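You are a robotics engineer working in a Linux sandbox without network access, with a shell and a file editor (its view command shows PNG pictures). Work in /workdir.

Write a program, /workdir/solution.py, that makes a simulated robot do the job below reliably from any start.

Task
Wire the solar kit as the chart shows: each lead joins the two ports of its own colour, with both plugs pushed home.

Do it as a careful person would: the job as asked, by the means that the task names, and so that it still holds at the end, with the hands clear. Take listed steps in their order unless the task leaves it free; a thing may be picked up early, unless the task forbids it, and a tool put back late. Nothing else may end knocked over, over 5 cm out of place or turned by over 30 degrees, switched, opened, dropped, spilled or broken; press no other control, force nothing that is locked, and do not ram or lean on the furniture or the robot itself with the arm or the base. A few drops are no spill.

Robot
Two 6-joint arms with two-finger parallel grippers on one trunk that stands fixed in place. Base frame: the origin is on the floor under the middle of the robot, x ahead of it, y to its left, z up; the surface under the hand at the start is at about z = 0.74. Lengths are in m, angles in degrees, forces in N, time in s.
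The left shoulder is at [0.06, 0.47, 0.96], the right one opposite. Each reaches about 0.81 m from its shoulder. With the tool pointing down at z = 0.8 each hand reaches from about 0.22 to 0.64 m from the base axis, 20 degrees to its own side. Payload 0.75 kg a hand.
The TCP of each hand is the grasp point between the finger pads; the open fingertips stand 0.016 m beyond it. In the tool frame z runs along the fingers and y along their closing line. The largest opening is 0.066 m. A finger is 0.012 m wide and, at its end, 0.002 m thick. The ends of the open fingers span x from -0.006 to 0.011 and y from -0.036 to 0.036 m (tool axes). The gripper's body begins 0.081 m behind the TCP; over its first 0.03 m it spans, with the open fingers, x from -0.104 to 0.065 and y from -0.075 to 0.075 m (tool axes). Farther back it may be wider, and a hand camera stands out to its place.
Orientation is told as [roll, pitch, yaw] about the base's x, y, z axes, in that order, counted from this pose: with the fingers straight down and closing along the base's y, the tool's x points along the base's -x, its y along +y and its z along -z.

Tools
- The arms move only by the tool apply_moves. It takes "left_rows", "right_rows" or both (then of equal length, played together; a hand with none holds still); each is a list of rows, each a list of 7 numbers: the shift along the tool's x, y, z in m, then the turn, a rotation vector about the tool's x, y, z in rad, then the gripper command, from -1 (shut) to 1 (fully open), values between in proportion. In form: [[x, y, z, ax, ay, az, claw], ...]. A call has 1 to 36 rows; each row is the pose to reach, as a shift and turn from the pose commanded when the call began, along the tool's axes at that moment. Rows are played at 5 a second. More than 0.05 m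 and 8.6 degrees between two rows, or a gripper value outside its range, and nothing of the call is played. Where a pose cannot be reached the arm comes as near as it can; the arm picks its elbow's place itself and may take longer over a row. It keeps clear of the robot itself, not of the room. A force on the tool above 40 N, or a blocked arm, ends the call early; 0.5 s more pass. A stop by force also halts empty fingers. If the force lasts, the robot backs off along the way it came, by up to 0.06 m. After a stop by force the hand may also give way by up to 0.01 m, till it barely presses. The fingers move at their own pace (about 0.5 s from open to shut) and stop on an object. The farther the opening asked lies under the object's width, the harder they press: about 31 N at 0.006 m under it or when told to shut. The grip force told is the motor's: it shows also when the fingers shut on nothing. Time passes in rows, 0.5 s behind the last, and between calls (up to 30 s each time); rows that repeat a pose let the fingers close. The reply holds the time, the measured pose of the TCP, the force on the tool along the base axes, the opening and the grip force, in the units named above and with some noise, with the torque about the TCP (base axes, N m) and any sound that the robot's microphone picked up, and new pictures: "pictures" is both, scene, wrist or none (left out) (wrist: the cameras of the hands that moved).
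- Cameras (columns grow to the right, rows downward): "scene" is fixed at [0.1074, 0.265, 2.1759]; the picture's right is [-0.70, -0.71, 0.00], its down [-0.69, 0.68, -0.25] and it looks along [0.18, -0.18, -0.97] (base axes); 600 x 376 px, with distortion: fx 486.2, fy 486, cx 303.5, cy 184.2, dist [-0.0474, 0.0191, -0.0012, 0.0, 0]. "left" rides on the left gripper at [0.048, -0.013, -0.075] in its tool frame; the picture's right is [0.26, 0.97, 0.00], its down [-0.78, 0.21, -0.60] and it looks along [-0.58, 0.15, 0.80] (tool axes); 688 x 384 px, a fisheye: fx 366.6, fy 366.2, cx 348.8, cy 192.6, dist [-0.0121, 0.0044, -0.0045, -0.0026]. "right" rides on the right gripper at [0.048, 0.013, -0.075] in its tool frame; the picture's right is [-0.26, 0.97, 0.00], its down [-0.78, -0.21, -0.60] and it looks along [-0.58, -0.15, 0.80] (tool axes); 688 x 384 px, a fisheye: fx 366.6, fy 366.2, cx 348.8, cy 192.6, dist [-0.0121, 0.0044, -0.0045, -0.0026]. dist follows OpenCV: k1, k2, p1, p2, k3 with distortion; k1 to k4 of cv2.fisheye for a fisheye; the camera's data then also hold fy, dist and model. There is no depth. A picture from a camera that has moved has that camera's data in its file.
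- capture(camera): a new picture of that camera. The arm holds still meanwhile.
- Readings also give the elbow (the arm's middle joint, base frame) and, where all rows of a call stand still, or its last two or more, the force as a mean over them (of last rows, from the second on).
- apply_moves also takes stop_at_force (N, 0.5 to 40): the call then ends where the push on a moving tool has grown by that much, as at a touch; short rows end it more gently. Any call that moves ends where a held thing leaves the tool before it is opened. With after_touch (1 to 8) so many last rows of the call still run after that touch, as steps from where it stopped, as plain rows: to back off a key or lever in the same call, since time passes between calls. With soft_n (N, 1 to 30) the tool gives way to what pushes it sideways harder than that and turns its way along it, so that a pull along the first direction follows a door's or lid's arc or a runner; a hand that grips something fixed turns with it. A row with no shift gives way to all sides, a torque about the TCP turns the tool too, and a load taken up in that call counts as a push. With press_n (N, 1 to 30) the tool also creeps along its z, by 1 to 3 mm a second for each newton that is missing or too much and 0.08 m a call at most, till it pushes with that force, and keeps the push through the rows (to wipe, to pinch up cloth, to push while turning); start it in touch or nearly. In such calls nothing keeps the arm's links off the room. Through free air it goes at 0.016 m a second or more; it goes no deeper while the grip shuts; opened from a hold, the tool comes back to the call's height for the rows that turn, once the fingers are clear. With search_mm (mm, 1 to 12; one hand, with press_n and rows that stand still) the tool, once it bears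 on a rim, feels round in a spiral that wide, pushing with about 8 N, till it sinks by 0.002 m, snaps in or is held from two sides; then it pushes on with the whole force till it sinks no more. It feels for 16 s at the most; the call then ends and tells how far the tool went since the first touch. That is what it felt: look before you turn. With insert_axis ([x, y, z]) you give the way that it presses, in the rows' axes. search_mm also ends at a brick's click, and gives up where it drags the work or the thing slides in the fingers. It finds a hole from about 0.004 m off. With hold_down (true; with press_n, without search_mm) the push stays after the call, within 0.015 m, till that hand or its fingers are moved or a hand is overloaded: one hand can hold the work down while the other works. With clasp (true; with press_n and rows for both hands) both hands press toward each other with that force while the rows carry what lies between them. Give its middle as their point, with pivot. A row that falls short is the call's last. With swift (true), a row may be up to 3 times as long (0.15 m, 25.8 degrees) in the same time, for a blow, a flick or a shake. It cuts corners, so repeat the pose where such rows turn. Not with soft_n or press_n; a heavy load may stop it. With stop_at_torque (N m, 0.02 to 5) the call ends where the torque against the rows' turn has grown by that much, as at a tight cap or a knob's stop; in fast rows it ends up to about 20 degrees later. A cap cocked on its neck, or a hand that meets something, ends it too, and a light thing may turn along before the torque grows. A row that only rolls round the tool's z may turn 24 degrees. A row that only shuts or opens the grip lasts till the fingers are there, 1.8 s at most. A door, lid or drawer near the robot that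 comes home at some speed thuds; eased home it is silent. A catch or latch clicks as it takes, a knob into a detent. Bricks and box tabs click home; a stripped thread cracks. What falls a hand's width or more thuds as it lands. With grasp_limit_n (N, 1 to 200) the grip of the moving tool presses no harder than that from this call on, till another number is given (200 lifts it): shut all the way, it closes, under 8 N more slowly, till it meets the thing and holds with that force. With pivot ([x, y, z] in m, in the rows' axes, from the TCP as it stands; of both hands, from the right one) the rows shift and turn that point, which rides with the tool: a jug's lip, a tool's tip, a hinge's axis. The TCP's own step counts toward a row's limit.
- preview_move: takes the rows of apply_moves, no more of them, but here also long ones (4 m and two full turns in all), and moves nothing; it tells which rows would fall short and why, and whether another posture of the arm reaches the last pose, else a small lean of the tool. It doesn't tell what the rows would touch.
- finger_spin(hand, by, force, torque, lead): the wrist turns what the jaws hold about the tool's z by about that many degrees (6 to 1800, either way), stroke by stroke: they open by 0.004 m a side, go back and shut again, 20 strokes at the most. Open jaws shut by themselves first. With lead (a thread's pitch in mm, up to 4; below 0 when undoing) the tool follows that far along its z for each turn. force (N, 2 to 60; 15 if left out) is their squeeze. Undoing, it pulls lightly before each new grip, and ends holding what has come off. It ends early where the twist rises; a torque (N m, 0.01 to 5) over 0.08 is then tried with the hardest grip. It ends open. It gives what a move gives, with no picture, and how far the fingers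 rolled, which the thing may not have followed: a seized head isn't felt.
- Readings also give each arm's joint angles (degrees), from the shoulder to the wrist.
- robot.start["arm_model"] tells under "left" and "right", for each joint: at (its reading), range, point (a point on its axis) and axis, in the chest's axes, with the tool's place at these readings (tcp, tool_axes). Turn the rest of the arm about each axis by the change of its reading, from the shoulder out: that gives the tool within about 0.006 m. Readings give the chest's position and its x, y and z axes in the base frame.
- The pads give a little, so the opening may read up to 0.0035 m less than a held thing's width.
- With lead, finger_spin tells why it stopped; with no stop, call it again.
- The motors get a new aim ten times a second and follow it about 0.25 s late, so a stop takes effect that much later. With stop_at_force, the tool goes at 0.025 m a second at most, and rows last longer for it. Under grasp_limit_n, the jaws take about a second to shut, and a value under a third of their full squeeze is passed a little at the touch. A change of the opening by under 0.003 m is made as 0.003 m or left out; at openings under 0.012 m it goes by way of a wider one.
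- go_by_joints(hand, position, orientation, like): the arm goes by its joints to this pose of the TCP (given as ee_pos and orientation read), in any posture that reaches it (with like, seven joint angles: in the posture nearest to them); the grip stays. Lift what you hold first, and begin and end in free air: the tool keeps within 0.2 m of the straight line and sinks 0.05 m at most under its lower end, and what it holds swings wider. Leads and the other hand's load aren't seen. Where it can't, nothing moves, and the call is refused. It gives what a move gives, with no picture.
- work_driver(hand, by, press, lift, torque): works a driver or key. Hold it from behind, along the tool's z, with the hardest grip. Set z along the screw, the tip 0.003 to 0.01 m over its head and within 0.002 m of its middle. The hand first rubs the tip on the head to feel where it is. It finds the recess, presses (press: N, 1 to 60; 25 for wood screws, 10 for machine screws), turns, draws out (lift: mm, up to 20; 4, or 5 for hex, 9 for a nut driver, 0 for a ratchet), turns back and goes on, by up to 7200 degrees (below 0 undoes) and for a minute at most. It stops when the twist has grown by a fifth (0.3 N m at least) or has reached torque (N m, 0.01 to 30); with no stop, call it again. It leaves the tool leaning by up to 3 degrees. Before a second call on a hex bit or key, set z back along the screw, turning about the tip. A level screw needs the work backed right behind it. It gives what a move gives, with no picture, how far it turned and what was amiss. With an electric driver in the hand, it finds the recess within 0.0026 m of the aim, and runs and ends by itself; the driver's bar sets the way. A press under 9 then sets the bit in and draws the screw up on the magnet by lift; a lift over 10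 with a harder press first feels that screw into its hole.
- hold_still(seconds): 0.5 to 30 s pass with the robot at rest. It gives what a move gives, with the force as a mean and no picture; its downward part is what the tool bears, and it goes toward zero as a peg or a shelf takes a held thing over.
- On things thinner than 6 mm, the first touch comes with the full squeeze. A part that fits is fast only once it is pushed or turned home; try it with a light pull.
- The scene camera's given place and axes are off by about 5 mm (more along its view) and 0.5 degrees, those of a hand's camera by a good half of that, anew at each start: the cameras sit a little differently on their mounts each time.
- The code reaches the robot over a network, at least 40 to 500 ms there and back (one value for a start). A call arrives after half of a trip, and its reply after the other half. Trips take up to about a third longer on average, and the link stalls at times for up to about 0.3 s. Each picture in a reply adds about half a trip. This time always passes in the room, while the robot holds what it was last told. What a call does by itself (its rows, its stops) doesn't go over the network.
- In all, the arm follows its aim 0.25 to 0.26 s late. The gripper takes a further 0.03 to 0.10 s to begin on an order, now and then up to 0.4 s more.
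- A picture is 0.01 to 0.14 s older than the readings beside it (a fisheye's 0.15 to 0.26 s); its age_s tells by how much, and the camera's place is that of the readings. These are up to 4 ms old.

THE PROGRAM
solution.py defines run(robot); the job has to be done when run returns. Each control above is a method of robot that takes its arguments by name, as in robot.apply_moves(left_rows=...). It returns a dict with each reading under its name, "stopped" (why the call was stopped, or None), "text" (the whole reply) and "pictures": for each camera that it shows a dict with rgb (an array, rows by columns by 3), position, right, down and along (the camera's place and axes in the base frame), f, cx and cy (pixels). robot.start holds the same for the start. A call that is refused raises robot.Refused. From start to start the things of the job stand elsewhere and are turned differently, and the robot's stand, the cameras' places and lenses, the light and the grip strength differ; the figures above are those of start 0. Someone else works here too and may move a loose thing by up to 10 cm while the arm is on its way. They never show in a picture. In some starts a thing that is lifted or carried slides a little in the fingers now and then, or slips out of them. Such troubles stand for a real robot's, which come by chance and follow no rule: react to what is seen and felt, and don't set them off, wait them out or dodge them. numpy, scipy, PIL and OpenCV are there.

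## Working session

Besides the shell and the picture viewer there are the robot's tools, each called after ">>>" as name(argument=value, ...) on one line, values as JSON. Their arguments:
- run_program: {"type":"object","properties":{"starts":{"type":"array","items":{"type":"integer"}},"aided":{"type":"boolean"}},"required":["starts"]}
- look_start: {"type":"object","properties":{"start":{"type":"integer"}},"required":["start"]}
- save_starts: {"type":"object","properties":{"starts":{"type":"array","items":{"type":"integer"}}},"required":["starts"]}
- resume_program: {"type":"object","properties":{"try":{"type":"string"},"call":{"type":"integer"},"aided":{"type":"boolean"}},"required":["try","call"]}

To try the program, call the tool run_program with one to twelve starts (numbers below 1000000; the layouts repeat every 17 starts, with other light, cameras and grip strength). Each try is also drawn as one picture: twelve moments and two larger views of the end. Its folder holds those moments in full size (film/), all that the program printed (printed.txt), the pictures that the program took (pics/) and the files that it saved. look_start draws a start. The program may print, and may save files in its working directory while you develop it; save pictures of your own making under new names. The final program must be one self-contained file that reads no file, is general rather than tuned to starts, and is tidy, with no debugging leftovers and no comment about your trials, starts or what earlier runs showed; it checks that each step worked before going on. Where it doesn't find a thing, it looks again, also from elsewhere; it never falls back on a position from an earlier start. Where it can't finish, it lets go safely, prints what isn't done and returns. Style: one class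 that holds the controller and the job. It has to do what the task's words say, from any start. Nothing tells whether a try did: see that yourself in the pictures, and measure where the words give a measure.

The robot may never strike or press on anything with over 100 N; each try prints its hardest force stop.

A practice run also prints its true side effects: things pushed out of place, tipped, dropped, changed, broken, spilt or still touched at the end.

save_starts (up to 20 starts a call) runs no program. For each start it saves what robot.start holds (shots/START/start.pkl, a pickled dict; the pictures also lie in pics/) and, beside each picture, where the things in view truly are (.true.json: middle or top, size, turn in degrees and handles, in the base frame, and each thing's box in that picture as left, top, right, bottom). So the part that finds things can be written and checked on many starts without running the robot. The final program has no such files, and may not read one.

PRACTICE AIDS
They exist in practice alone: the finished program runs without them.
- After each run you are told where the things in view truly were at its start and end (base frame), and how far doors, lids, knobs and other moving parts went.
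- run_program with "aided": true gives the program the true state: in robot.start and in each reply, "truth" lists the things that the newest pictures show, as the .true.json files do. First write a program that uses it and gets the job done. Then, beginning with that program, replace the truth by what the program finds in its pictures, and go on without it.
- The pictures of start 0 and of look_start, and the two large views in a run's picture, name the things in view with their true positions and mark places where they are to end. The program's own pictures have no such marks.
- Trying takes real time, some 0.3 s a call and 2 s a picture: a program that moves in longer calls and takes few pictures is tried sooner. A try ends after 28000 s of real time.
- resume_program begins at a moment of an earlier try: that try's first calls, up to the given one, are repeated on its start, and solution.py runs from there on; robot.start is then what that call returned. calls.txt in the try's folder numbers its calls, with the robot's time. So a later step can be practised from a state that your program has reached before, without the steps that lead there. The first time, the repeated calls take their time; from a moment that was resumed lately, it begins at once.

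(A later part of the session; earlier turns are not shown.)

```bash
cd /workdir && cat build.sh && wc -l src/* && cat src/a_head.py
```

```text
#!/bin/sh
# usage: build.sh [extra files]   (no argument: the clean program)
cd /workdir && cat src/[ab]_*.py "$@" > solution.py && python -m py_compile solution.py && wc -l solution.py
  311 src/a_head.py
  159 src/a_plug.py
  217 src/b_robot.py
  327 src/b_zjob.py
  101 src/z_dev.py
 1115 total
"""Wire the solar kit: each lead joins the two ports of its own colour.

The hand cameras and the joints are calibrated on the ports' rings. Each plug is then found
on the table, gripped by its sides, measured in the fingers, pushed home and looked at again.
"""
from itertools import product
from types import SimpleNamespace as Record

import cv2
import numpy as np
from scipy import ndimage
from scipy.optimize import least_squares
from scipy.spatial.transform import Rotation

HANDS = ("left", "right")
SIDE = {"left": 1, "right": -1}
JOINTS = [0, 1, 3, 4, 5, 6]
FINGERS_DOWN = np.diag([-1.0, 1.0, -1.0, 1.0])
FULL_OPENING = 0.066
MOST_LAG = np.array([0.02, 0.02, 0.02, 0.05, 0.05, 0.05])
JOINT_STIFFNESS = np.array([70.0, 130.0, 180.0, 55.0, 150.0, 30.0])
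MOST_WAIST_TORQUE = 8.0

# The kit's parts (m). A plug's frame lies in the middle of its body, with x toward the pin.
TABLE = 0.74
PORT_HEIGHT = 0.042
RING_RADIUS = 0.0127
BODY = np.array([0.015, 0.007, 0.007])
ROUNDING = 0.0025
PIN_LENGTH, PIN_RADIUS = 0.010, 0.0024
SLEEVE_LENGTH, SLEEVE_RADII = 0.010, (0.0045, 0.0032)
PIN_TIP = np.array([BODY[0] + PIN_LENGTH, 0, 0])
LEAD_REACH = 0.40
LYING = TABLE + BODY[2]
TABLE_BACK, TABLE_HALF_WIDTH = 0.2, 0.58
WOOD = (167, 121, 75)
COLOURS = {
    "yellow": (200, 156, 28), "red": (175, 48, 38), "white": (205, 196, 182),
    "orange": (195, 97, 32), "green": (52, 122, 59), "blue": (58, 88, 150),
    "purple": (108, 56, 130),
}
CONTROLLER_HALF_WIDTH = 0.14
STAND_FRONT = 0.19
OBSTACLE_TOPS = (0.945, 0.915, 0.845, 0.85)
GRIPPER_CORNERS = np.array([
    (x, side * y, z, 1) for side in (-1, 1) for z in (-0.081, -0.135)
    for x, y in ((-0.104, 0.025), (-0.03, 0.075), (0.03, 0.075), (0.065, 0.04))])

# Camera stations for the left hand, mirrored for the right: x, y, z, lean, yaw and roll.
STATIONS = [(0.36, 0.33, 0.92, 22, 0, 0), (0.42, 0.40, 0.87, 20, -20, 12),
            (0.43, 0.30, 0.84, 30, 25, -15), (0.42, 0.24, 0.88, 36, -5, 20),
            (0.44, 0.16, 0.85, 38, 20, -10), (0.42, 0.10, 0.84, 18, -20, 0),
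            (0.45, 0.05, 0.86, 38, 0, 15)]
TRAVEL_HEIGHT = 0.87
GRIP_POINT = (-0.004, 0, 0.0145)
LEANS = (46, 42, 38, 34, 30, 26)
NARROW_OPENING = 0.025
HOME_GAP = 0.001
PUSH_FORCES = (3, 9, 14, 18, 22, 25, 27)

# How far a plug may be from where it is expected, along and about its own axes.
DOUBT_LYING = np.r_[0.005, 0.005, 0.0015, np.radians([2, 3, 10])]
DOUBT_HELD = np.r_[0.003, 0.0015, 0.003, np.radians([1.5, 6, 1.5])]
DOUBT_SEATED = np.r_[0.005, 0.0005, 0.0005, np.radians([4, 1, 1])]


class Trouble(Exception):
    """A step did not work."""


# ---------------------------------------------------------------- geometry

def frame(position=(0, 0, 0), turn=(0, 0, 0)):
    """Pose from a position and a rotation vector."""
    pose = np.eye(4)
    pose[:3, :3] = cv2.Rodrigues(np.array(turn, float))[0]
    pose[:3, 3] = position
    return pose


def turned(roll=0.0, pitch=0.0, yaw=0.0, at=(0, 0, 0)):
    """Pose from angles in degrees about the fixed x, y and z axes."""
    return frame(at, Rotation.from_euler("xyz", [roll, pitch, yaw], degrees=True).as_rotvec())


def inverse(pose):
    back = np.eye(4)
    back[:3, :3] = pose[:3, :3].T
    back[:3, 3] = -pose[:3, :3].T @ pose[:3, 3]
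    return back


def carried(pose, points):
    return np.asarray(points) @ pose[:3, :3].T + pose[:3, 3]


def gap(goal, pose):
    """Shift and rotation vector, in the base's axes, that take pose to goal."""
    turn = Rotation.from_matrix(goal[:3, :3] @ pose[:3, :3].T).as_rotvec()
    return np.r_[goal[:3, 3] - pose[:3, 3], turn]


def distance(first, second):
    return np.linalg.norm(first[:3, 3] - second[:3, 3])


def nudged(pose, step):
    """The pose after a shift, or a shift and a turn, in the base's axes."""
    moved = pose.copy()
    moved[:3, 3] += step[:3]
    if len(step) > 3:
        moved[:3, :3] = frame(turn=step[3:])[:3, :3] @ pose[:3, :3]
    return moved


def unit(vectors):
    return vectors / np.linalg.norm(vectors, axis=-1, keepdims=True)


def swivel(axis, angles):
    """Rotation matrices about one axis."""
    cross, angle = np.cross(np.eye(3), axis), np.asarray(angles)[..., None, None]
    return np.eye(3) + np.sin(angle) * cross + (1 - np.cos(angle)) * (cross @ cross)


def angle_about(axis, first, second):
    return np.arctan2(np.cross(first, second) @ axis,
                      (first * second).sum(-1) - (first @ axis) * (second @ axis))


def shifted(pose, x=0.0, y=0.0, z=0.0):
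    """The pose, or a stack of poses, after a shift along its own axes."""
    return pose @ frame((x, y, z))


def raised(pose, height):
    return frame((0, 0, height)) @ pose


def heading(pose):
    return np.degrees(np.arctan2(pose[1, 0], pose[0, 0]))


def hand_pose(position, lean, yaw=0.0, roll=0.0):
    """Tool pose with the fingers leaning forward from straight down by lean degrees."""
    return turned(roll, 0, yaw, position) @ turned(pitch=-lean) @ FINGERS_DOWN


# ---------------------------------------------------------------- arms

def read_arm(model, chest):
    tool = np.eye(4)
    tool[:3, :3] = Rotation.from_matrix(np.array(model["tool_axes"]).T).as_matrix()
    tool[:3, 3] = np.add(model["tcp"], chest)
    return Record(at=np.radians(model["at"])[JOINTS], range=np.radians(model["range"])[JOINTS],
                  points=np.array(model["point"])[JOINTS] + chest,
                  axes=unit(np.array(model["axis"])[JOINTS]), tool=tool)


def links(arm, angles):
    """How each link has moved from the model's posture; angles may be a stack of postures."""
    change = np.asarray(angles) - arm.at
    moved, chain = np.eye(4), []
    for index, (axis, point) in enumerate(zip(arm.axes, arm.points)):
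        joint = np.tile(np.eye(4), change.shape[:-1] + (1, 1))
        joint[..., :3, :3] = swivel(axis, change[..., index])
        joint[..., :3, 3] = point - joint[..., :3, :3] @ point
        moved = moved @ joint
        chain.append(moved)
    return chain


def tool_at(arm, angles):
    return links(arm, angles)[-1] @ arm.tool


def solve_joints(arm, goals):
    """Joint angles for a tool pose or a stack of them, elbow up; NaN where out of reach."""
    motion = goals @ inverse(arm.tool)
    shoulder, elbow, wrist = arm.points[[1, 2, 4]]
    upper, fore = np.linalg.norm([elbow - shoulder, wrist - elbow], axis=1)
    centre = (motion @ np.r_[wrist, 1])[..., :3] - shoulder
    angles = np.tile(arm.at, centre.shape[:-1] + (1,))

    def before(joint, vectors):
        return np.einsum("...ij,...i->...j", links(arm, angles)[joint - 1][..., :3, :3], vectors)

    def bent(joint, vector):
        return swivel(arm.axes[joint], angles[..., joint] - arm.at[joint]) @ vector

    angles[..., 0] += angle_about(arm.axes[0], wrist - shoulder, centre)
    cosine = ((centre ** 2).sum(-1) - upper ** 2 - fore ** 2) / (2 * upper * fore)
    angles[..., 2] += np.arccos(np.where(np.abs(cosine) < 1, cosine, np.nan))
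    angles[..., 2] -= angle_about(arm.axes[2], elbow - shoulder, wrist - elbow)
    angles[..., 1] += angle_about(arm.axes[1], elbow - shoulder + bent(2, wrist - elbow),
                                  before(1, centre))
    pointing = before(3, motion[..., :3, :3] @ arm.axes[5])
    angles[..., 4] = np.arccos(np.clip(pointing @ arm.axes[3], -1, 1))
    angles[..., 3] += angle_about(arm.axes[3], bent(4, arm.axes[5]), pointing)
    angles[..., 5] += angle_about(arm.axes[5], arm.axes[4],
                                  before(5, motion[..., :3, :3] @ arm.axes[4]))
    return (angles + np.pi) % (2 * np.pi) - np.pi


def levers(arm, angles, point):
    """How a point on the tool moves with each joint."""
    return np.array([np.cross(link[:3, :3] @ axis, point - carried(link, centre))
                     for link, axis, centre in zip(links(arm, angles), arm.axes, arm.points)])


def joint_margin(arm, angles):
    """Degrees left to the nearest joint stop, stretched elbow or straight wrist."""
    lowest = np.maximum(arm.range[:, 0], np.radians([-180, -180, 25, -180, 5, -180]))
    margin = np.minimum(angles - lowest, arm.range[:, 1] - angles).min(-1)
    return np.nan_to_num(np.degrees(margin), nan=-180)


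# ---------------------------------------------------------------- pictures

def project(view, points):
    """Pixels of base-frame points in a hand camera's fisheye picture."""
    local = (np.asarray(points) - view.pose[:3, 3]) @ view.pose[:3, :3]
    radius = np.hypot(local[..., 0], local[..., 1]) + 1e-12
    angle = np.minimum(np.arctan2(radius, local[..., 2]), 1.3)
    bent = angle * np.polyval(view.lens, angle ** 2)
    return local[..., :2] * (bent / radius)[..., None] * view.focal + view.middle


def rays(view, pixels):
    """Base-frame directions of a hand camera's pixels."""
    flat = (np.asarray(pixels, float) - view.middle) / view.focal
    bent = np.linalg.norm(flat, axis=-1, keepdims=True) + 1e-12
    angle = bent
    for _ in range(6):
        angle = bent / np.polyval(view.lens, angle ** 2)
    return np.concatenate([flat / bent * np.sin(angle), np.cos(angle)], -1) @ view.pose[:3, :3].T


def in_picture(view, pixels):
    return ((pixels > 1) & (pixels < np.flip(view.rgb.shape[:2]) - 2)).all(-1)


def sample(image, pixels):
    """The image's values at these pixels; zero outside it."""
    grid = np.asarray(pixels, np.float32)
    flat = grid if grid.ndim == 3 else grid.reshape(1, -1, 2)
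    values = cv2.remap(image, flat[..., 0], flat[..., 1], cv2.INTER_LINEAR)
    return values.reshape(grid.shape[:-1] + image.shape[2:])


def chroma(rgb):
    """Colour with the brightness taken out."""
    rgb = np.asarray(rgb, np.float32) + 4
    return rgb / rgb.sum(-1, keepdims=True)


def colour_name(rgb):
    """The lead colour nearest in hue, or white where there is little hue."""
    hue, saturation, _ = cv2.cvtColor(np.float32([[rgb, *COLOURS.values()]]), cv2.COLOR_RGB2HSV)[0].T
    if saturation[0] < 0.33 and not 190 < hue[0] < 330:
        return "white"
    apart = np.abs((hue[1:] - hue[0] + 180) % 360 - 180) + 360 * (saturation[1:] < 0.33)
    return list(COLOURS)[apart.argmin()]


def fit_circle(points):
    terms = np.c_[2 * points, np.ones(len(points))]
    *middle, rest = np.linalg.lstsq(terms, (points ** 2).sum(1), rcond=None)[0]
    radius = np.sqrt(rest + np.dot(middle, middle))
    return np.array(middle), radius, np.abs(np.linalg.norm(points - middle, axis=1) - radius)


def find_rings(view, face):
    """Whole port rings in a picture. The ports lie in the yz plane of the pose face."""
    axes, eye = face[:3, :3], view.pose[:3, 3]
    light = cv2.GaussianBlur(view.rgb.max(2), (0, 0), 0.7)
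    angles = np.linspace(0, 2 * np.pi, 48, endpoint=False)
    spokes = np.c_[np.cos(angles), np.sin(angles)]
    scale = np.linspace(0.72, 1.3, 40)

    def toward(flat):
        return np.concatenate([np.ones(flat.shape[:-1] + (1,)), flat], -1) @ axes.T

    rings = []
    for level in np.geomspace(45, 190, 10):
        outlines, tree = cv2.findContours((light > level).astype(np.uint8), cv2.RETR_CCOMP,
                                          cv2.CHAIN_APPROX_NONE)
        for outline, (_, _, hole, parent) in zip(outlines, tree[0] if outlines else []):
            if parent >= 0 or hole < 0 or not 40 < len(outline) < 500:
                continue
            ahead = rays(view, outline[:, 0]) @ axes
            if ahead[:, 0].min() < 0.45:
                continue
            middle, radius, error = fit_circle(ahead[:, 1:] / ahead[:, :1])
            if error.mean() > 0.06 * radius or any(
                    np.linalg.norm(middle - ring.flat) < radius for ring in rings):
                continue
            for _ in range(2):
                flat = middle + radius * scale[None, :, None] * spokes[:, None]
                colours = sample(view.rgb, project(view, eye + toward(flat)))
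                colour = np.median(colours[:, :4], (0, 1))
                profile = colours[..., colour.argmax()]
                half = (profile[:, :4].mean(1) + profile[:, -12:].min(1)) / 2
                edge = [np.interp(-h, np.maximum.accumulate(-p), scale)
                        for h, p in zip(half, profile)]
                middle, radius, error = fit_circle(middle + radius * np.c_[edge] * spokes)
            hub = sample(light, project(view, eye + toward(middle + 0.4 * radius * spokes)))
            if error.max() < 0.07 * radius and np.median(hub) < 0.75 * colour.max():
                rings.append(Record(flat=middle, rgb=colour, ray=unit(toward(middle)),
                                    place=eye + toward(middle) * RING_RADIUS / radius))
    return rings
```

```bash
cd /workdir && cat src/a_plug.py && cat src/b_robot.py
```

```text
# ---------------------------------------------------------------- plugs in pictures

def plug_distance(points):
    """How far points in a plug's frame lie outside its body, pin, sleeve and cord."""
    body = np.linalg.norm(np.maximum(np.abs(points) - BODY + ROUNDING, 0), axis=-1) - ROUNDING
    radius = np.interp(-points[..., 0] - BODY[0], [-0.001, 0, SLEEVE_LENGTH],
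                       [PIN_RADIUS, *SLEEVE_RADII])
    stem = np.linalg.norm(points[..., 1:], axis=-1) - radius
    return np.minimum(body, np.maximum(stem, points[..., 0] - BODY[0] - PIN_LENGTH))


def plug_edges():
    """The rounded edges of body and sleeve, as middles, directions and radii."""
    edges = [(np.insert(signs, axis, share) * (BODY - ROUNDING), np.eye(3)[axis], ROUNDING)
             for axis, count in enumerate((10, 6, 6)) for signs in product((-1.0, 1.0), repeat=2)
             for share in np.linspace(-1, 1, count)]
    edges += [((-BODY[0] - share * SLEEVE_LENGTH, 0, 0), np.eye(3)[0],
               np.interp(share, (0, 1), SLEEVE_RADII)) for share in np.linspace(0.25, 0.9, 4)]
    return [np.array(column) for column in zip(*edges * 2)]


PLUG_EDGES = plug_edges()


def plug_outline(eye):
    """Points on a plug's outline and their normals, for an eye; all in the plug's frame."""
    middles, along, radii = PLUG_EDGES
    normals = unit(np.cross(middles - eye, along))
    normals[len(normals) // 2:] *= -1
    points = middles + radii[:, None] * normals
    past = unit(points - eye)[:, None] * np.linspace(-0.05, 0.05, 41)[:, None]
    free = plug_distance(past + (points + 0.0007 * normals)[:, None]).min(1) > 0.0005
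    return points[free], normals[free]


def likeness(rgb, colour):
    """High where pixels look like a lead of this colour."""
    apart = np.linalg.norm(chroma(rgb) - chroma(COLOURS[colour]), axis=-1)
    light = np.log(rgb.sum(-1) + 30)
    return (0.07 if colour == "white" else 0.02) * light - np.minimum(apart, 0.22)


def fit_plug(view, colour, guess, doubt, reach=0.004):
    """Fit a plug's outline to a picture, from a guess with this doubt in its own axes.

    The score is the share of the outline that lies on an edge of the plug's colour."""
    if colour not in view.likeness:
        view.likeness[colour] = likeness(view.smooth, colour)
    image, change = view.likeness[colour], np.zeros(6)
    for wide in reach * np.array([1, 0.7, 0.5, 0.35, 0.25, 0.25]):
        pose = guess @ frame(change[:3], change[3:])
        eye = carried(inverse(pose), view.pose[:3, 3])
        points, normals = plug_outline(eye)
        pixel = np.linalg.norm(eye) / view.focal[0]
        steps = np.arange(-wide - 3 * pixel, wide + 3 * pixel, pixel / 3)
        pixels = project(view, carried(pose, points[:, None] + steps[:, None] * normals[:, None]))
        fall = -7.5 * ndimage.gaussian_filter1d(sample(image, pixels), 3, order=1, mode="nearest")
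        best = (fall * np.exp(-0.5 * (steps / (1.2 * wide)) ** 2)).argmax(1)
        weight = np.clip(fall[np.arange(len(best)), best] / 0.03, 0, 1)
        weight *= in_picture(view, pixels).all(1)
        slopes = np.c_[normals, np.cross(points, normals)]
        step, noise = np.zeros(6), max(1.4 * pixel, 0.0003)
        for _ in range(8):
            error = steps[best] - slopes @ step
            trust = slopes.T * weight / (1 + (error / max(wide / 3, noise / 2)) ** 2) / noise ** 2
            step = np.linalg.solve(trust @ slopes + np.diag(doubt ** -2.0),
                                   trust @ steps[best] - change / doubt ** 2)
        change += step
    agrees = weight * (np.abs(error) < max(1.5 * pixel, 0.0005))
    return Record(colour=colour, pose=guess @ frame(change[:3], change[3:]), score=float(agrees.mean()))


def lead_pixels(view):
    """For each pixel the index of the lead colour that it shows, or -1."""
    rgb = view.smooth
    tint = chroma(rgb)
    plain = rgb[np.linalg.norm(tint - chroma(WOOD), axis=-1) < 0.07]
    wood = np.median(plain, 0) if len(plain) > 2000 else np.array(WOOD)
    apart = np.stack([np.linalg.norm(tint - chroma(colour), axis=-1)
                      for colour in (wood, *COLOURS.values())], -1)
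    labels = apart.argmin(-1) - 1
    dim = np.where(labels == list(COLOURS).index("white"), rgb[..., 2] < 1.2 * wood[2],
                   rgb.max(-1) < 0.25 * wood[0])
    labels[dim] = -1
    return labels.astype(np.float32)


def labels_at(view, points):
    """The lead colours that a picture shows at these places; -1 for none, NaN outside it."""
    pixels = project(view, points)
    inside = in_picture(view, pixels)
    column, row = np.moveaxis(np.where(inside[..., None], pixels.round(), 0).astype(int), -1, 0)
    return np.where(inside, view.labels[row, column], np.nan)


def hidden_by(view, pose, points, beyond=0.002):
    """Whether the camera sees these points through a plug at this pose, or close by it."""
    eye, points = (carried(inverse(pose), place) for place in (view.pose[:3, 3], points))
    along = np.linalg.norm(eye) + np.arange(-0.03, 0.031, 0.003)[:, None]
    return plug_distance(eye + unit(points - eye)[..., None, :] * along).min(-1) < beyond


def crowding(view, plug):
    """Share of the room that the fingers need at a plug in which other things lie."""
    beside, top = (carried(plug.pose, list(product(np.arange(-0.02, 0.015, 0.002), across, [z])))
                   for across, z in ((np.r_[-16:-8:2, 10:18:2] / 1000, -0.003),
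                                     ((-0.003, 0, 0.003), BODY[2])))
    cords = labels_at(view, beside[~hidden_by(view, plug.pose, beside)]) >= 0
    over = labels_at(view, top[hidden_by(view, plug.pose, top, -0.001)])
    return cords.mean() + np.mean((over >= 0) & (over != list(COLOURS).index(plug.colour)))


def find_plugs(view, kit_front, seated):
    """The plugs that lie on the table near the camera, leaving out the seated ones."""
    eye = view.pose[:3, 3]
    places = np.stack(np.meshgrid(np.arange(TABLE_BACK, kit_front - 0.008, 0.002),
                                  np.arange(-0.3, 0.3, 0.002) + eye[1], [LYING]), -1)[:, :, 0]
    labels = labels_at(view, places)
    near = np.linalg.norm(places - eye, axis=-1) < 1.6 * (eye[2] - TABLE)
    near &= np.abs(places[..., 1]) < TABLE_HALF_WIDTH
    within = [(x, y, 0.002, 1.0) for x in (-0.012, -0.004, 0.004, 0.012) for y in (-0.005, 0.005)]
    within += [(x, 0, z, 1.2) for x, z in ((-0.020, 0), (-0.025, 0), (-0.030, -0.001))]
    around = [(x, y, 0, -0.6) for x in (-0.026, -0.010, 0.010) for y in (-0.014, 0.014)]
    around += [(0.026, y, 0, -1.0) for y in (-0.004, 0, 0.004)]
    probes, worth = np.split(np.array(within + around), [3], axis=1)
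    yaws = np.arange(0, 360, 10)
    probes = np.array([carried(turned(yaw=yaw), probes) for yaw in yaws])
    doubt = np.r_[0.005, 0.005, 0.001, np.radians([2, 2, 15])]
    plugs = []
    for index, colour in enumerate(COLOURS):
        middles = places[ndimage.binary_erosion(labels == index, np.ones((4, 4))) & near]
        middles = middles[::1 + len(middles) // 600]
        for other in seated:
            if other.colour == colour:
                middles = middles[~hidden_by(view, other.pose, middles)]
        match = (labels_at(view, middles[:, None, None] + probes) == index) @ worth[:, 0]
        for _ in range(4):
            if not match.size or match.max() < 6.5:
                break
            place, turn = np.unravel_index(match.argmax(), match.shape)
            plug = fit_plug(view, colour, turned(yaw=yaws[turn], at=middles[place]), doubt)
            match[np.linalg.norm(middles - middles[place], axis=1) < 0.008] = 0
            if plug.score > 0.55 and all(plug_distance(carried(
                    inverse(other.pose), plug.pose[:3, 3])) > 0.004 for other in plugs):
                plug.crowding = crowding(view, plug)
                plugs.append(plug)
                match[plug_distance(carried(inverse(plug.pose), middles)) < 0.005] = 0
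    return plugs


def next_aim(misses):
    """Where a hole most likely is, across a port, given where the pin did not go in."""
    places = np.stack(np.meshgrid(*[np.arange(-0.004, 0.0041, 0.00025)] * 2), -1)
    chance = np.exp(-0.5 * (places ** 2).sum(-1) / 0.0012 ** 2)
    for miss in misses:
        chance *= 1 - 0.85 * np.exp(-(((places - miss) ** 2).sum(-1) / 0.0018 ** 2) ** 2)
    return places.reshape(-1, 2)[ndimage.gaussian_filter(chance, 4).argmax()]


class SolarKitWiring:
    """Controller for both arms, and the job."""

    def __init__(self, robot):
        self.robot = robot
        self.reading = robot.start
        chest = np.array(robot.start["chest position"])
        self.arm = {hand: read_arm(robot.start["arm_model"][hand], chest) for hand in HANDS}
        self.errors = {hand: np.zeros(12) for hand in HANDS}
        self.aim = {hand: self.read_pose(hand) for hand in HANDS}
        self.goal = dict(self.aim)
        self.lag = {hand: np.zeros(6) for hand in HANDS}
        self.opening = {hand: FULL_OPENING for hand in HANDS}
        self.face = np.eye(4)
        self.middle = 0.0
        self.ports = []
        self.loose = []
        self.held = {}
        self.sightings = []

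    # ------------------------------------------------------------ where the hands are

    def joints(self, hand):
        return np.radians(self.reading[hand + "_joint angles"])[JOINTS]

    def read_pose(self, hand):
        angles, place = self.reading[hand + "_orientation"], self.reading[hand + "_ee_pos"]
        return turned(*angles, at=place) @ FINGERS_DOWN

    def correction(self, hand, angles, errors=None):
        """The motion from a hand's pose as the motors read it to its true pose."""
        offsets = (self.errors[hand] if errors is None else errors)[:6]
        arm = self.arm[hand]
        return links(arm, angles + offsets)[-1] @ np.linalg.inv(links(arm, angles)[-1])

    def pose(self, hand):
        return self.correction(hand, self.joints(hand)) @ self.read_pose(hand)

    def posture(self, hand, poses):
        """Joint readings for a true tool pose, or a stack of them."""
        return solve_joints(self.arm[hand], poses) - self.errors[hand][:6]

    def margin(self, hand, poses):
        """Degrees that the joints have to spare at these poses; below zero where one is barred."""
        corners = np.einsum("...ij,kj->...ki", poses, GRIPPER_CORNERS)[..., :3]
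        depth, along, _ = np.moveaxis(carried(inverse(self.face), corners), -1, 0)
        tall = np.abs(along - self.middle) > CONTROLLER_HALF_WIDTH
        floor = np.select([tall & (depth > 0.014), tall & (depth > -0.002), depth > -0.004,
                           corners[..., 0] < STAND_FRONT], OBSTACLE_TOPS, TABLE + 0.02)
        margin = joint_margin(self.arm[hand], self.posture(hand, poses))
        return np.where((corners[..., 2] > floor).all(-1), margin, -180)

    def margin_along(self, hand, first, last):
        """The same for straight strokes, on which the wrist must not swing round."""
        swing = np.abs(self.posture(hand, first) - self.posture(hand, last)).max(-1)
        margin = np.minimum(self.margin(hand, first), self.margin(hand, last))
        return np.where(swing < 1.0, margin, -180)

    # ------------------------------------------------------------ moving

    def path(self, hand, goals, pace):
        """Commands along straight lines through the goals, turning by the wrist's own joints."""
        arm, pose = self.arm[hand], self.aim[hand]
        angles = solve_joints(arm, pose)
        if not np.abs(angles - self.joints(hand)).max() < 0.5:
            angles = self.joints(hand)
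        commands = []
        for goal in goals:
            end = self.posture(hand, goal)
            if np.isnan(end).any():
                raise Trouble(f"the {hand} hand cannot reach {np.round(goal[:3, 3], 3)}")
            target = nudged(inverse(self.correction(hand, end)) @ goal, self.lag[hand])
            step = gap(target, pose)
            first, last = gap(pose, tool_at(arm, angles)), gap(target, tool_at(arm, end))
            shares = np.linspace(0, 1, 21)
            turns = Rotation.from_matrix(
                tool_at(arm, angles + np.outer(shares, end - angles))[:, :3, :3])
            turn = 20 * (turns[1:] * turns[:-1].inv()).magnitude().max()
            count = int(1 + max(np.linalg.norm(step[:3]) / pace, np.abs(end - angles).max() / 0.16,
                                (turn + np.linalg.norm((last - first)[3:])) / 0.13))
            for share in np.arange(1, count + 1) / count:
                between = nudged(tool_at(arm, angles + share * (end - angles)),
                                 first + share * (last - first))
                between[:3, 3] = pose[:3, 3] + share * step[:3]
                commands.append(between)
            pose, angles = target, end
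        return commands

    def play(self, commands, **options):
        """One call of apply_moves. Tells whether all of its rows were played."""
        rows = {}
        for hand, poses in commands.items():
            claw = float(np.clip(2 * self.opening[hand] / FULL_OPENING - 1, -1, 1))
            steps = [gap(inverse(self.aim[hand]) @ pose, np.eye(4)) for pose in poses]
            rows[hand + "_rows"] = [step.tolist() + [claw] for step in steps]
        try:
            self.reading = self.robot.apply_moves(**rows, **options)
        except self.robot.Refused as refusal:
            raise Trouble(f"a move was refused: {refusal}") from None
        whole = not self.reading["stopped"] and "out of reach" not in self.reading["text"]
        for hand in HANDS:
            if not whole:
                self.aim[hand] = self.read_pose(hand)
            elif hand in commands:
                self.aim[hand] = commands[hand][-1]
        return whole

    def move(self, goals, pace=0.035, rest=0, **options):
        """Take the hands through their lists of true poses. Tells whether they got through."""
        commands = {hand: self.path(hand, poses, pace) or [self.aim[hand]]
                    for hand, poses in goals.items()}
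        count = max(map(len, commands.values())) + rest
        for hand, poses in commands.items():
            poses += poses[-1:] * (count - len(poses))
            self.goal[hand] = goals[hand][-1] if goals[hand] else self.goal[hand]
        for first in range(0, count, 36):
            if not self.play({hand: poses[first:first + 36] for hand, poses in commands.items()},
                             **options):
                return False
        return True

    def settle(self, hand, share=1.0):
        """Learn how far the arm rests from its goal, so that the next move makes up for it."""
        miss = gap(self.goal[hand], self.pose(hand))
        self.lag[hand] = np.clip(self.lag[hand] + share * miss, -MOST_LAG, MOST_LAG)

    def stroke(self, hand, *goals, pace=0.012):
        if not self.move({hand: list(goals)}, pace, rest=1):
            raise Trouble(f"the {hand} hand was stopped on its way")

    def set_fingers(self, hand, opening):
        self.opening[hand] = opening
        self.move({hand: []}, rest=2)

    # ------------------------------------------------------------ looking and calibrating

    def look(self, hand, at_ports=False):
        """A new picture of a hand's camera; one of the ports also refines the calibration."""
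        view = self.take_in(hand, self.robot.capture(camera=hand)["pictures"][hand])
        if at_ports and self.note_rings(view):
            self.calibrate()
            view.pose = self.camera(hand, view.joints, view.read, self.errors[hand])
        return view

    def take_in(self, hand, picture):
        read = np.eye(4)
        axes = np.array([picture["right"], picture["down"], picture["along"]]).T
        read[:3, :3], read[:3, 3] = Rotation.from_matrix(axes).as_matrix(), picture["position"]
        view = Record(hand=hand, rgb=np.asarray(picture["rgb"], np.float32), read=read,
                      joints=self.joints(hand), lens=np.r_[np.flip(picture["dist"]), 1.0],
                      focal=np.array([picture["f"], picture["fy"]]),
                      middle=np.array([picture["cx"], picture["cy"]]))
        view.smooth, view.likeness = cv2.GaussianBlur(view.rgb, (0, 0), 0.7), {}
        view.labels = lead_pixels(view)
        view.pose = self.camera(hand, view.joints, read, self.errors[hand])
        return view

    def camera(self, hand, angles, read, errors):
        return self.correction(hand, angles, errors) @ read @ frame(errors[6:9], errors[9:])

    def note_rings(self, view):
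        """Match the rings in a picture with the ports, adding ports not seen before."""
        count = len(self.sightings)
        for ring in find_rings(view, self.face):
            depth, along, height = carried(inverse(self.face), ring.place)
            known = len(self.sightings) > 20
            if abs(ring.place[2] - TABLE - PORT_HEIGHT) > 0.035 or ring.place[0] > 0.7 or (
                    known and np.hypot(depth, height) > 0.025):
                continue
            colour = colour_name(ring.rgb)
            same = [port for port in self.ports
                    if port.colour == colour and abs(port.along - along) < 0.06]
            if not same:
                same = [Record(colour=colour, along=along, index=len(self.ports), seen=0,
                               roll=0, wired=False)]
                self.ports += same
            same[0].seen += 1
            self.sightings.append(Record(
                hand=view.hand, joints=view.joints, read=view.read, port=same[0].index,
                colour=colour, rgb=ring.rgb, ray=ring.ray @ view.pose[:3, :3],
                range=np.linalg.norm(ring.place - view.pose[:3, 3])))
        return len(self.sightings) > count

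    def calibrate(self):
        """Fit joint offsets, camera mounts and the row of ports to all sightings of rings."""
        spread = np.r_[np.radians([1.5, 1, 1, 2, 3, 3]), [0.003] * 3, np.radians([0.35] * 3)]
        stacks = {}
        for hand in HANDS:
            seen = [vars(s) for s in self.sightings if s.hand == hand]
            if seen:
                stacks[hand] = Record(**{key: np.array([s[key] for s in seen]) for key in seen[0]})

        def unpack(values):
            errors = dict(zip(HANDS, values[:24].reshape(2, 12)))
            return errors, frame((values[24], 0, values[25]), (0, 0, values[26])), values[27:]

        def misfit(values):
            errors, face, along = unpack(values)
            parts = [(values[25:26] - TABLE - PORT_HEIGHT) / 0.0005, values[26:27] / 0.2]
            parts += [errors[hand] / spread for hand in HANDS]
            for hand, seen in stacks.items():
                eyes = self.camera(hand, seen.joints, seen.read, errors[hand])
                offset = face[:3, 3] + np.outer(along[seen.port], face[:3, 1]) - eyes[:, :3, 3]
                local = np.einsum("nij,ni->nj", eyes[:, :3, :3], offset)
                parts += [(unit(local) - seen.ray).ravel() / 0.002,
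                          (np.linalg.norm(local, axis=1) / seen.range - 1) / 0.03]
            return np.concatenate(parts)

        start = np.r_[self.errors["left"], self.errors["right"], self.face[0, 3] or 0.55,
                      TABLE + PORT_HEIGHT, np.radians(heading(self.face)),
                      [port.along for port in self.ports]]
        fit = least_squares(misfit, start, loss="soft_l1", f_scale=2.0, x_scale=0.01, max_nfev=12)
        self.errors, self.face, along = unpack(fit.x)
        for port, place in zip(self.ports, along):
            port.along = place
```

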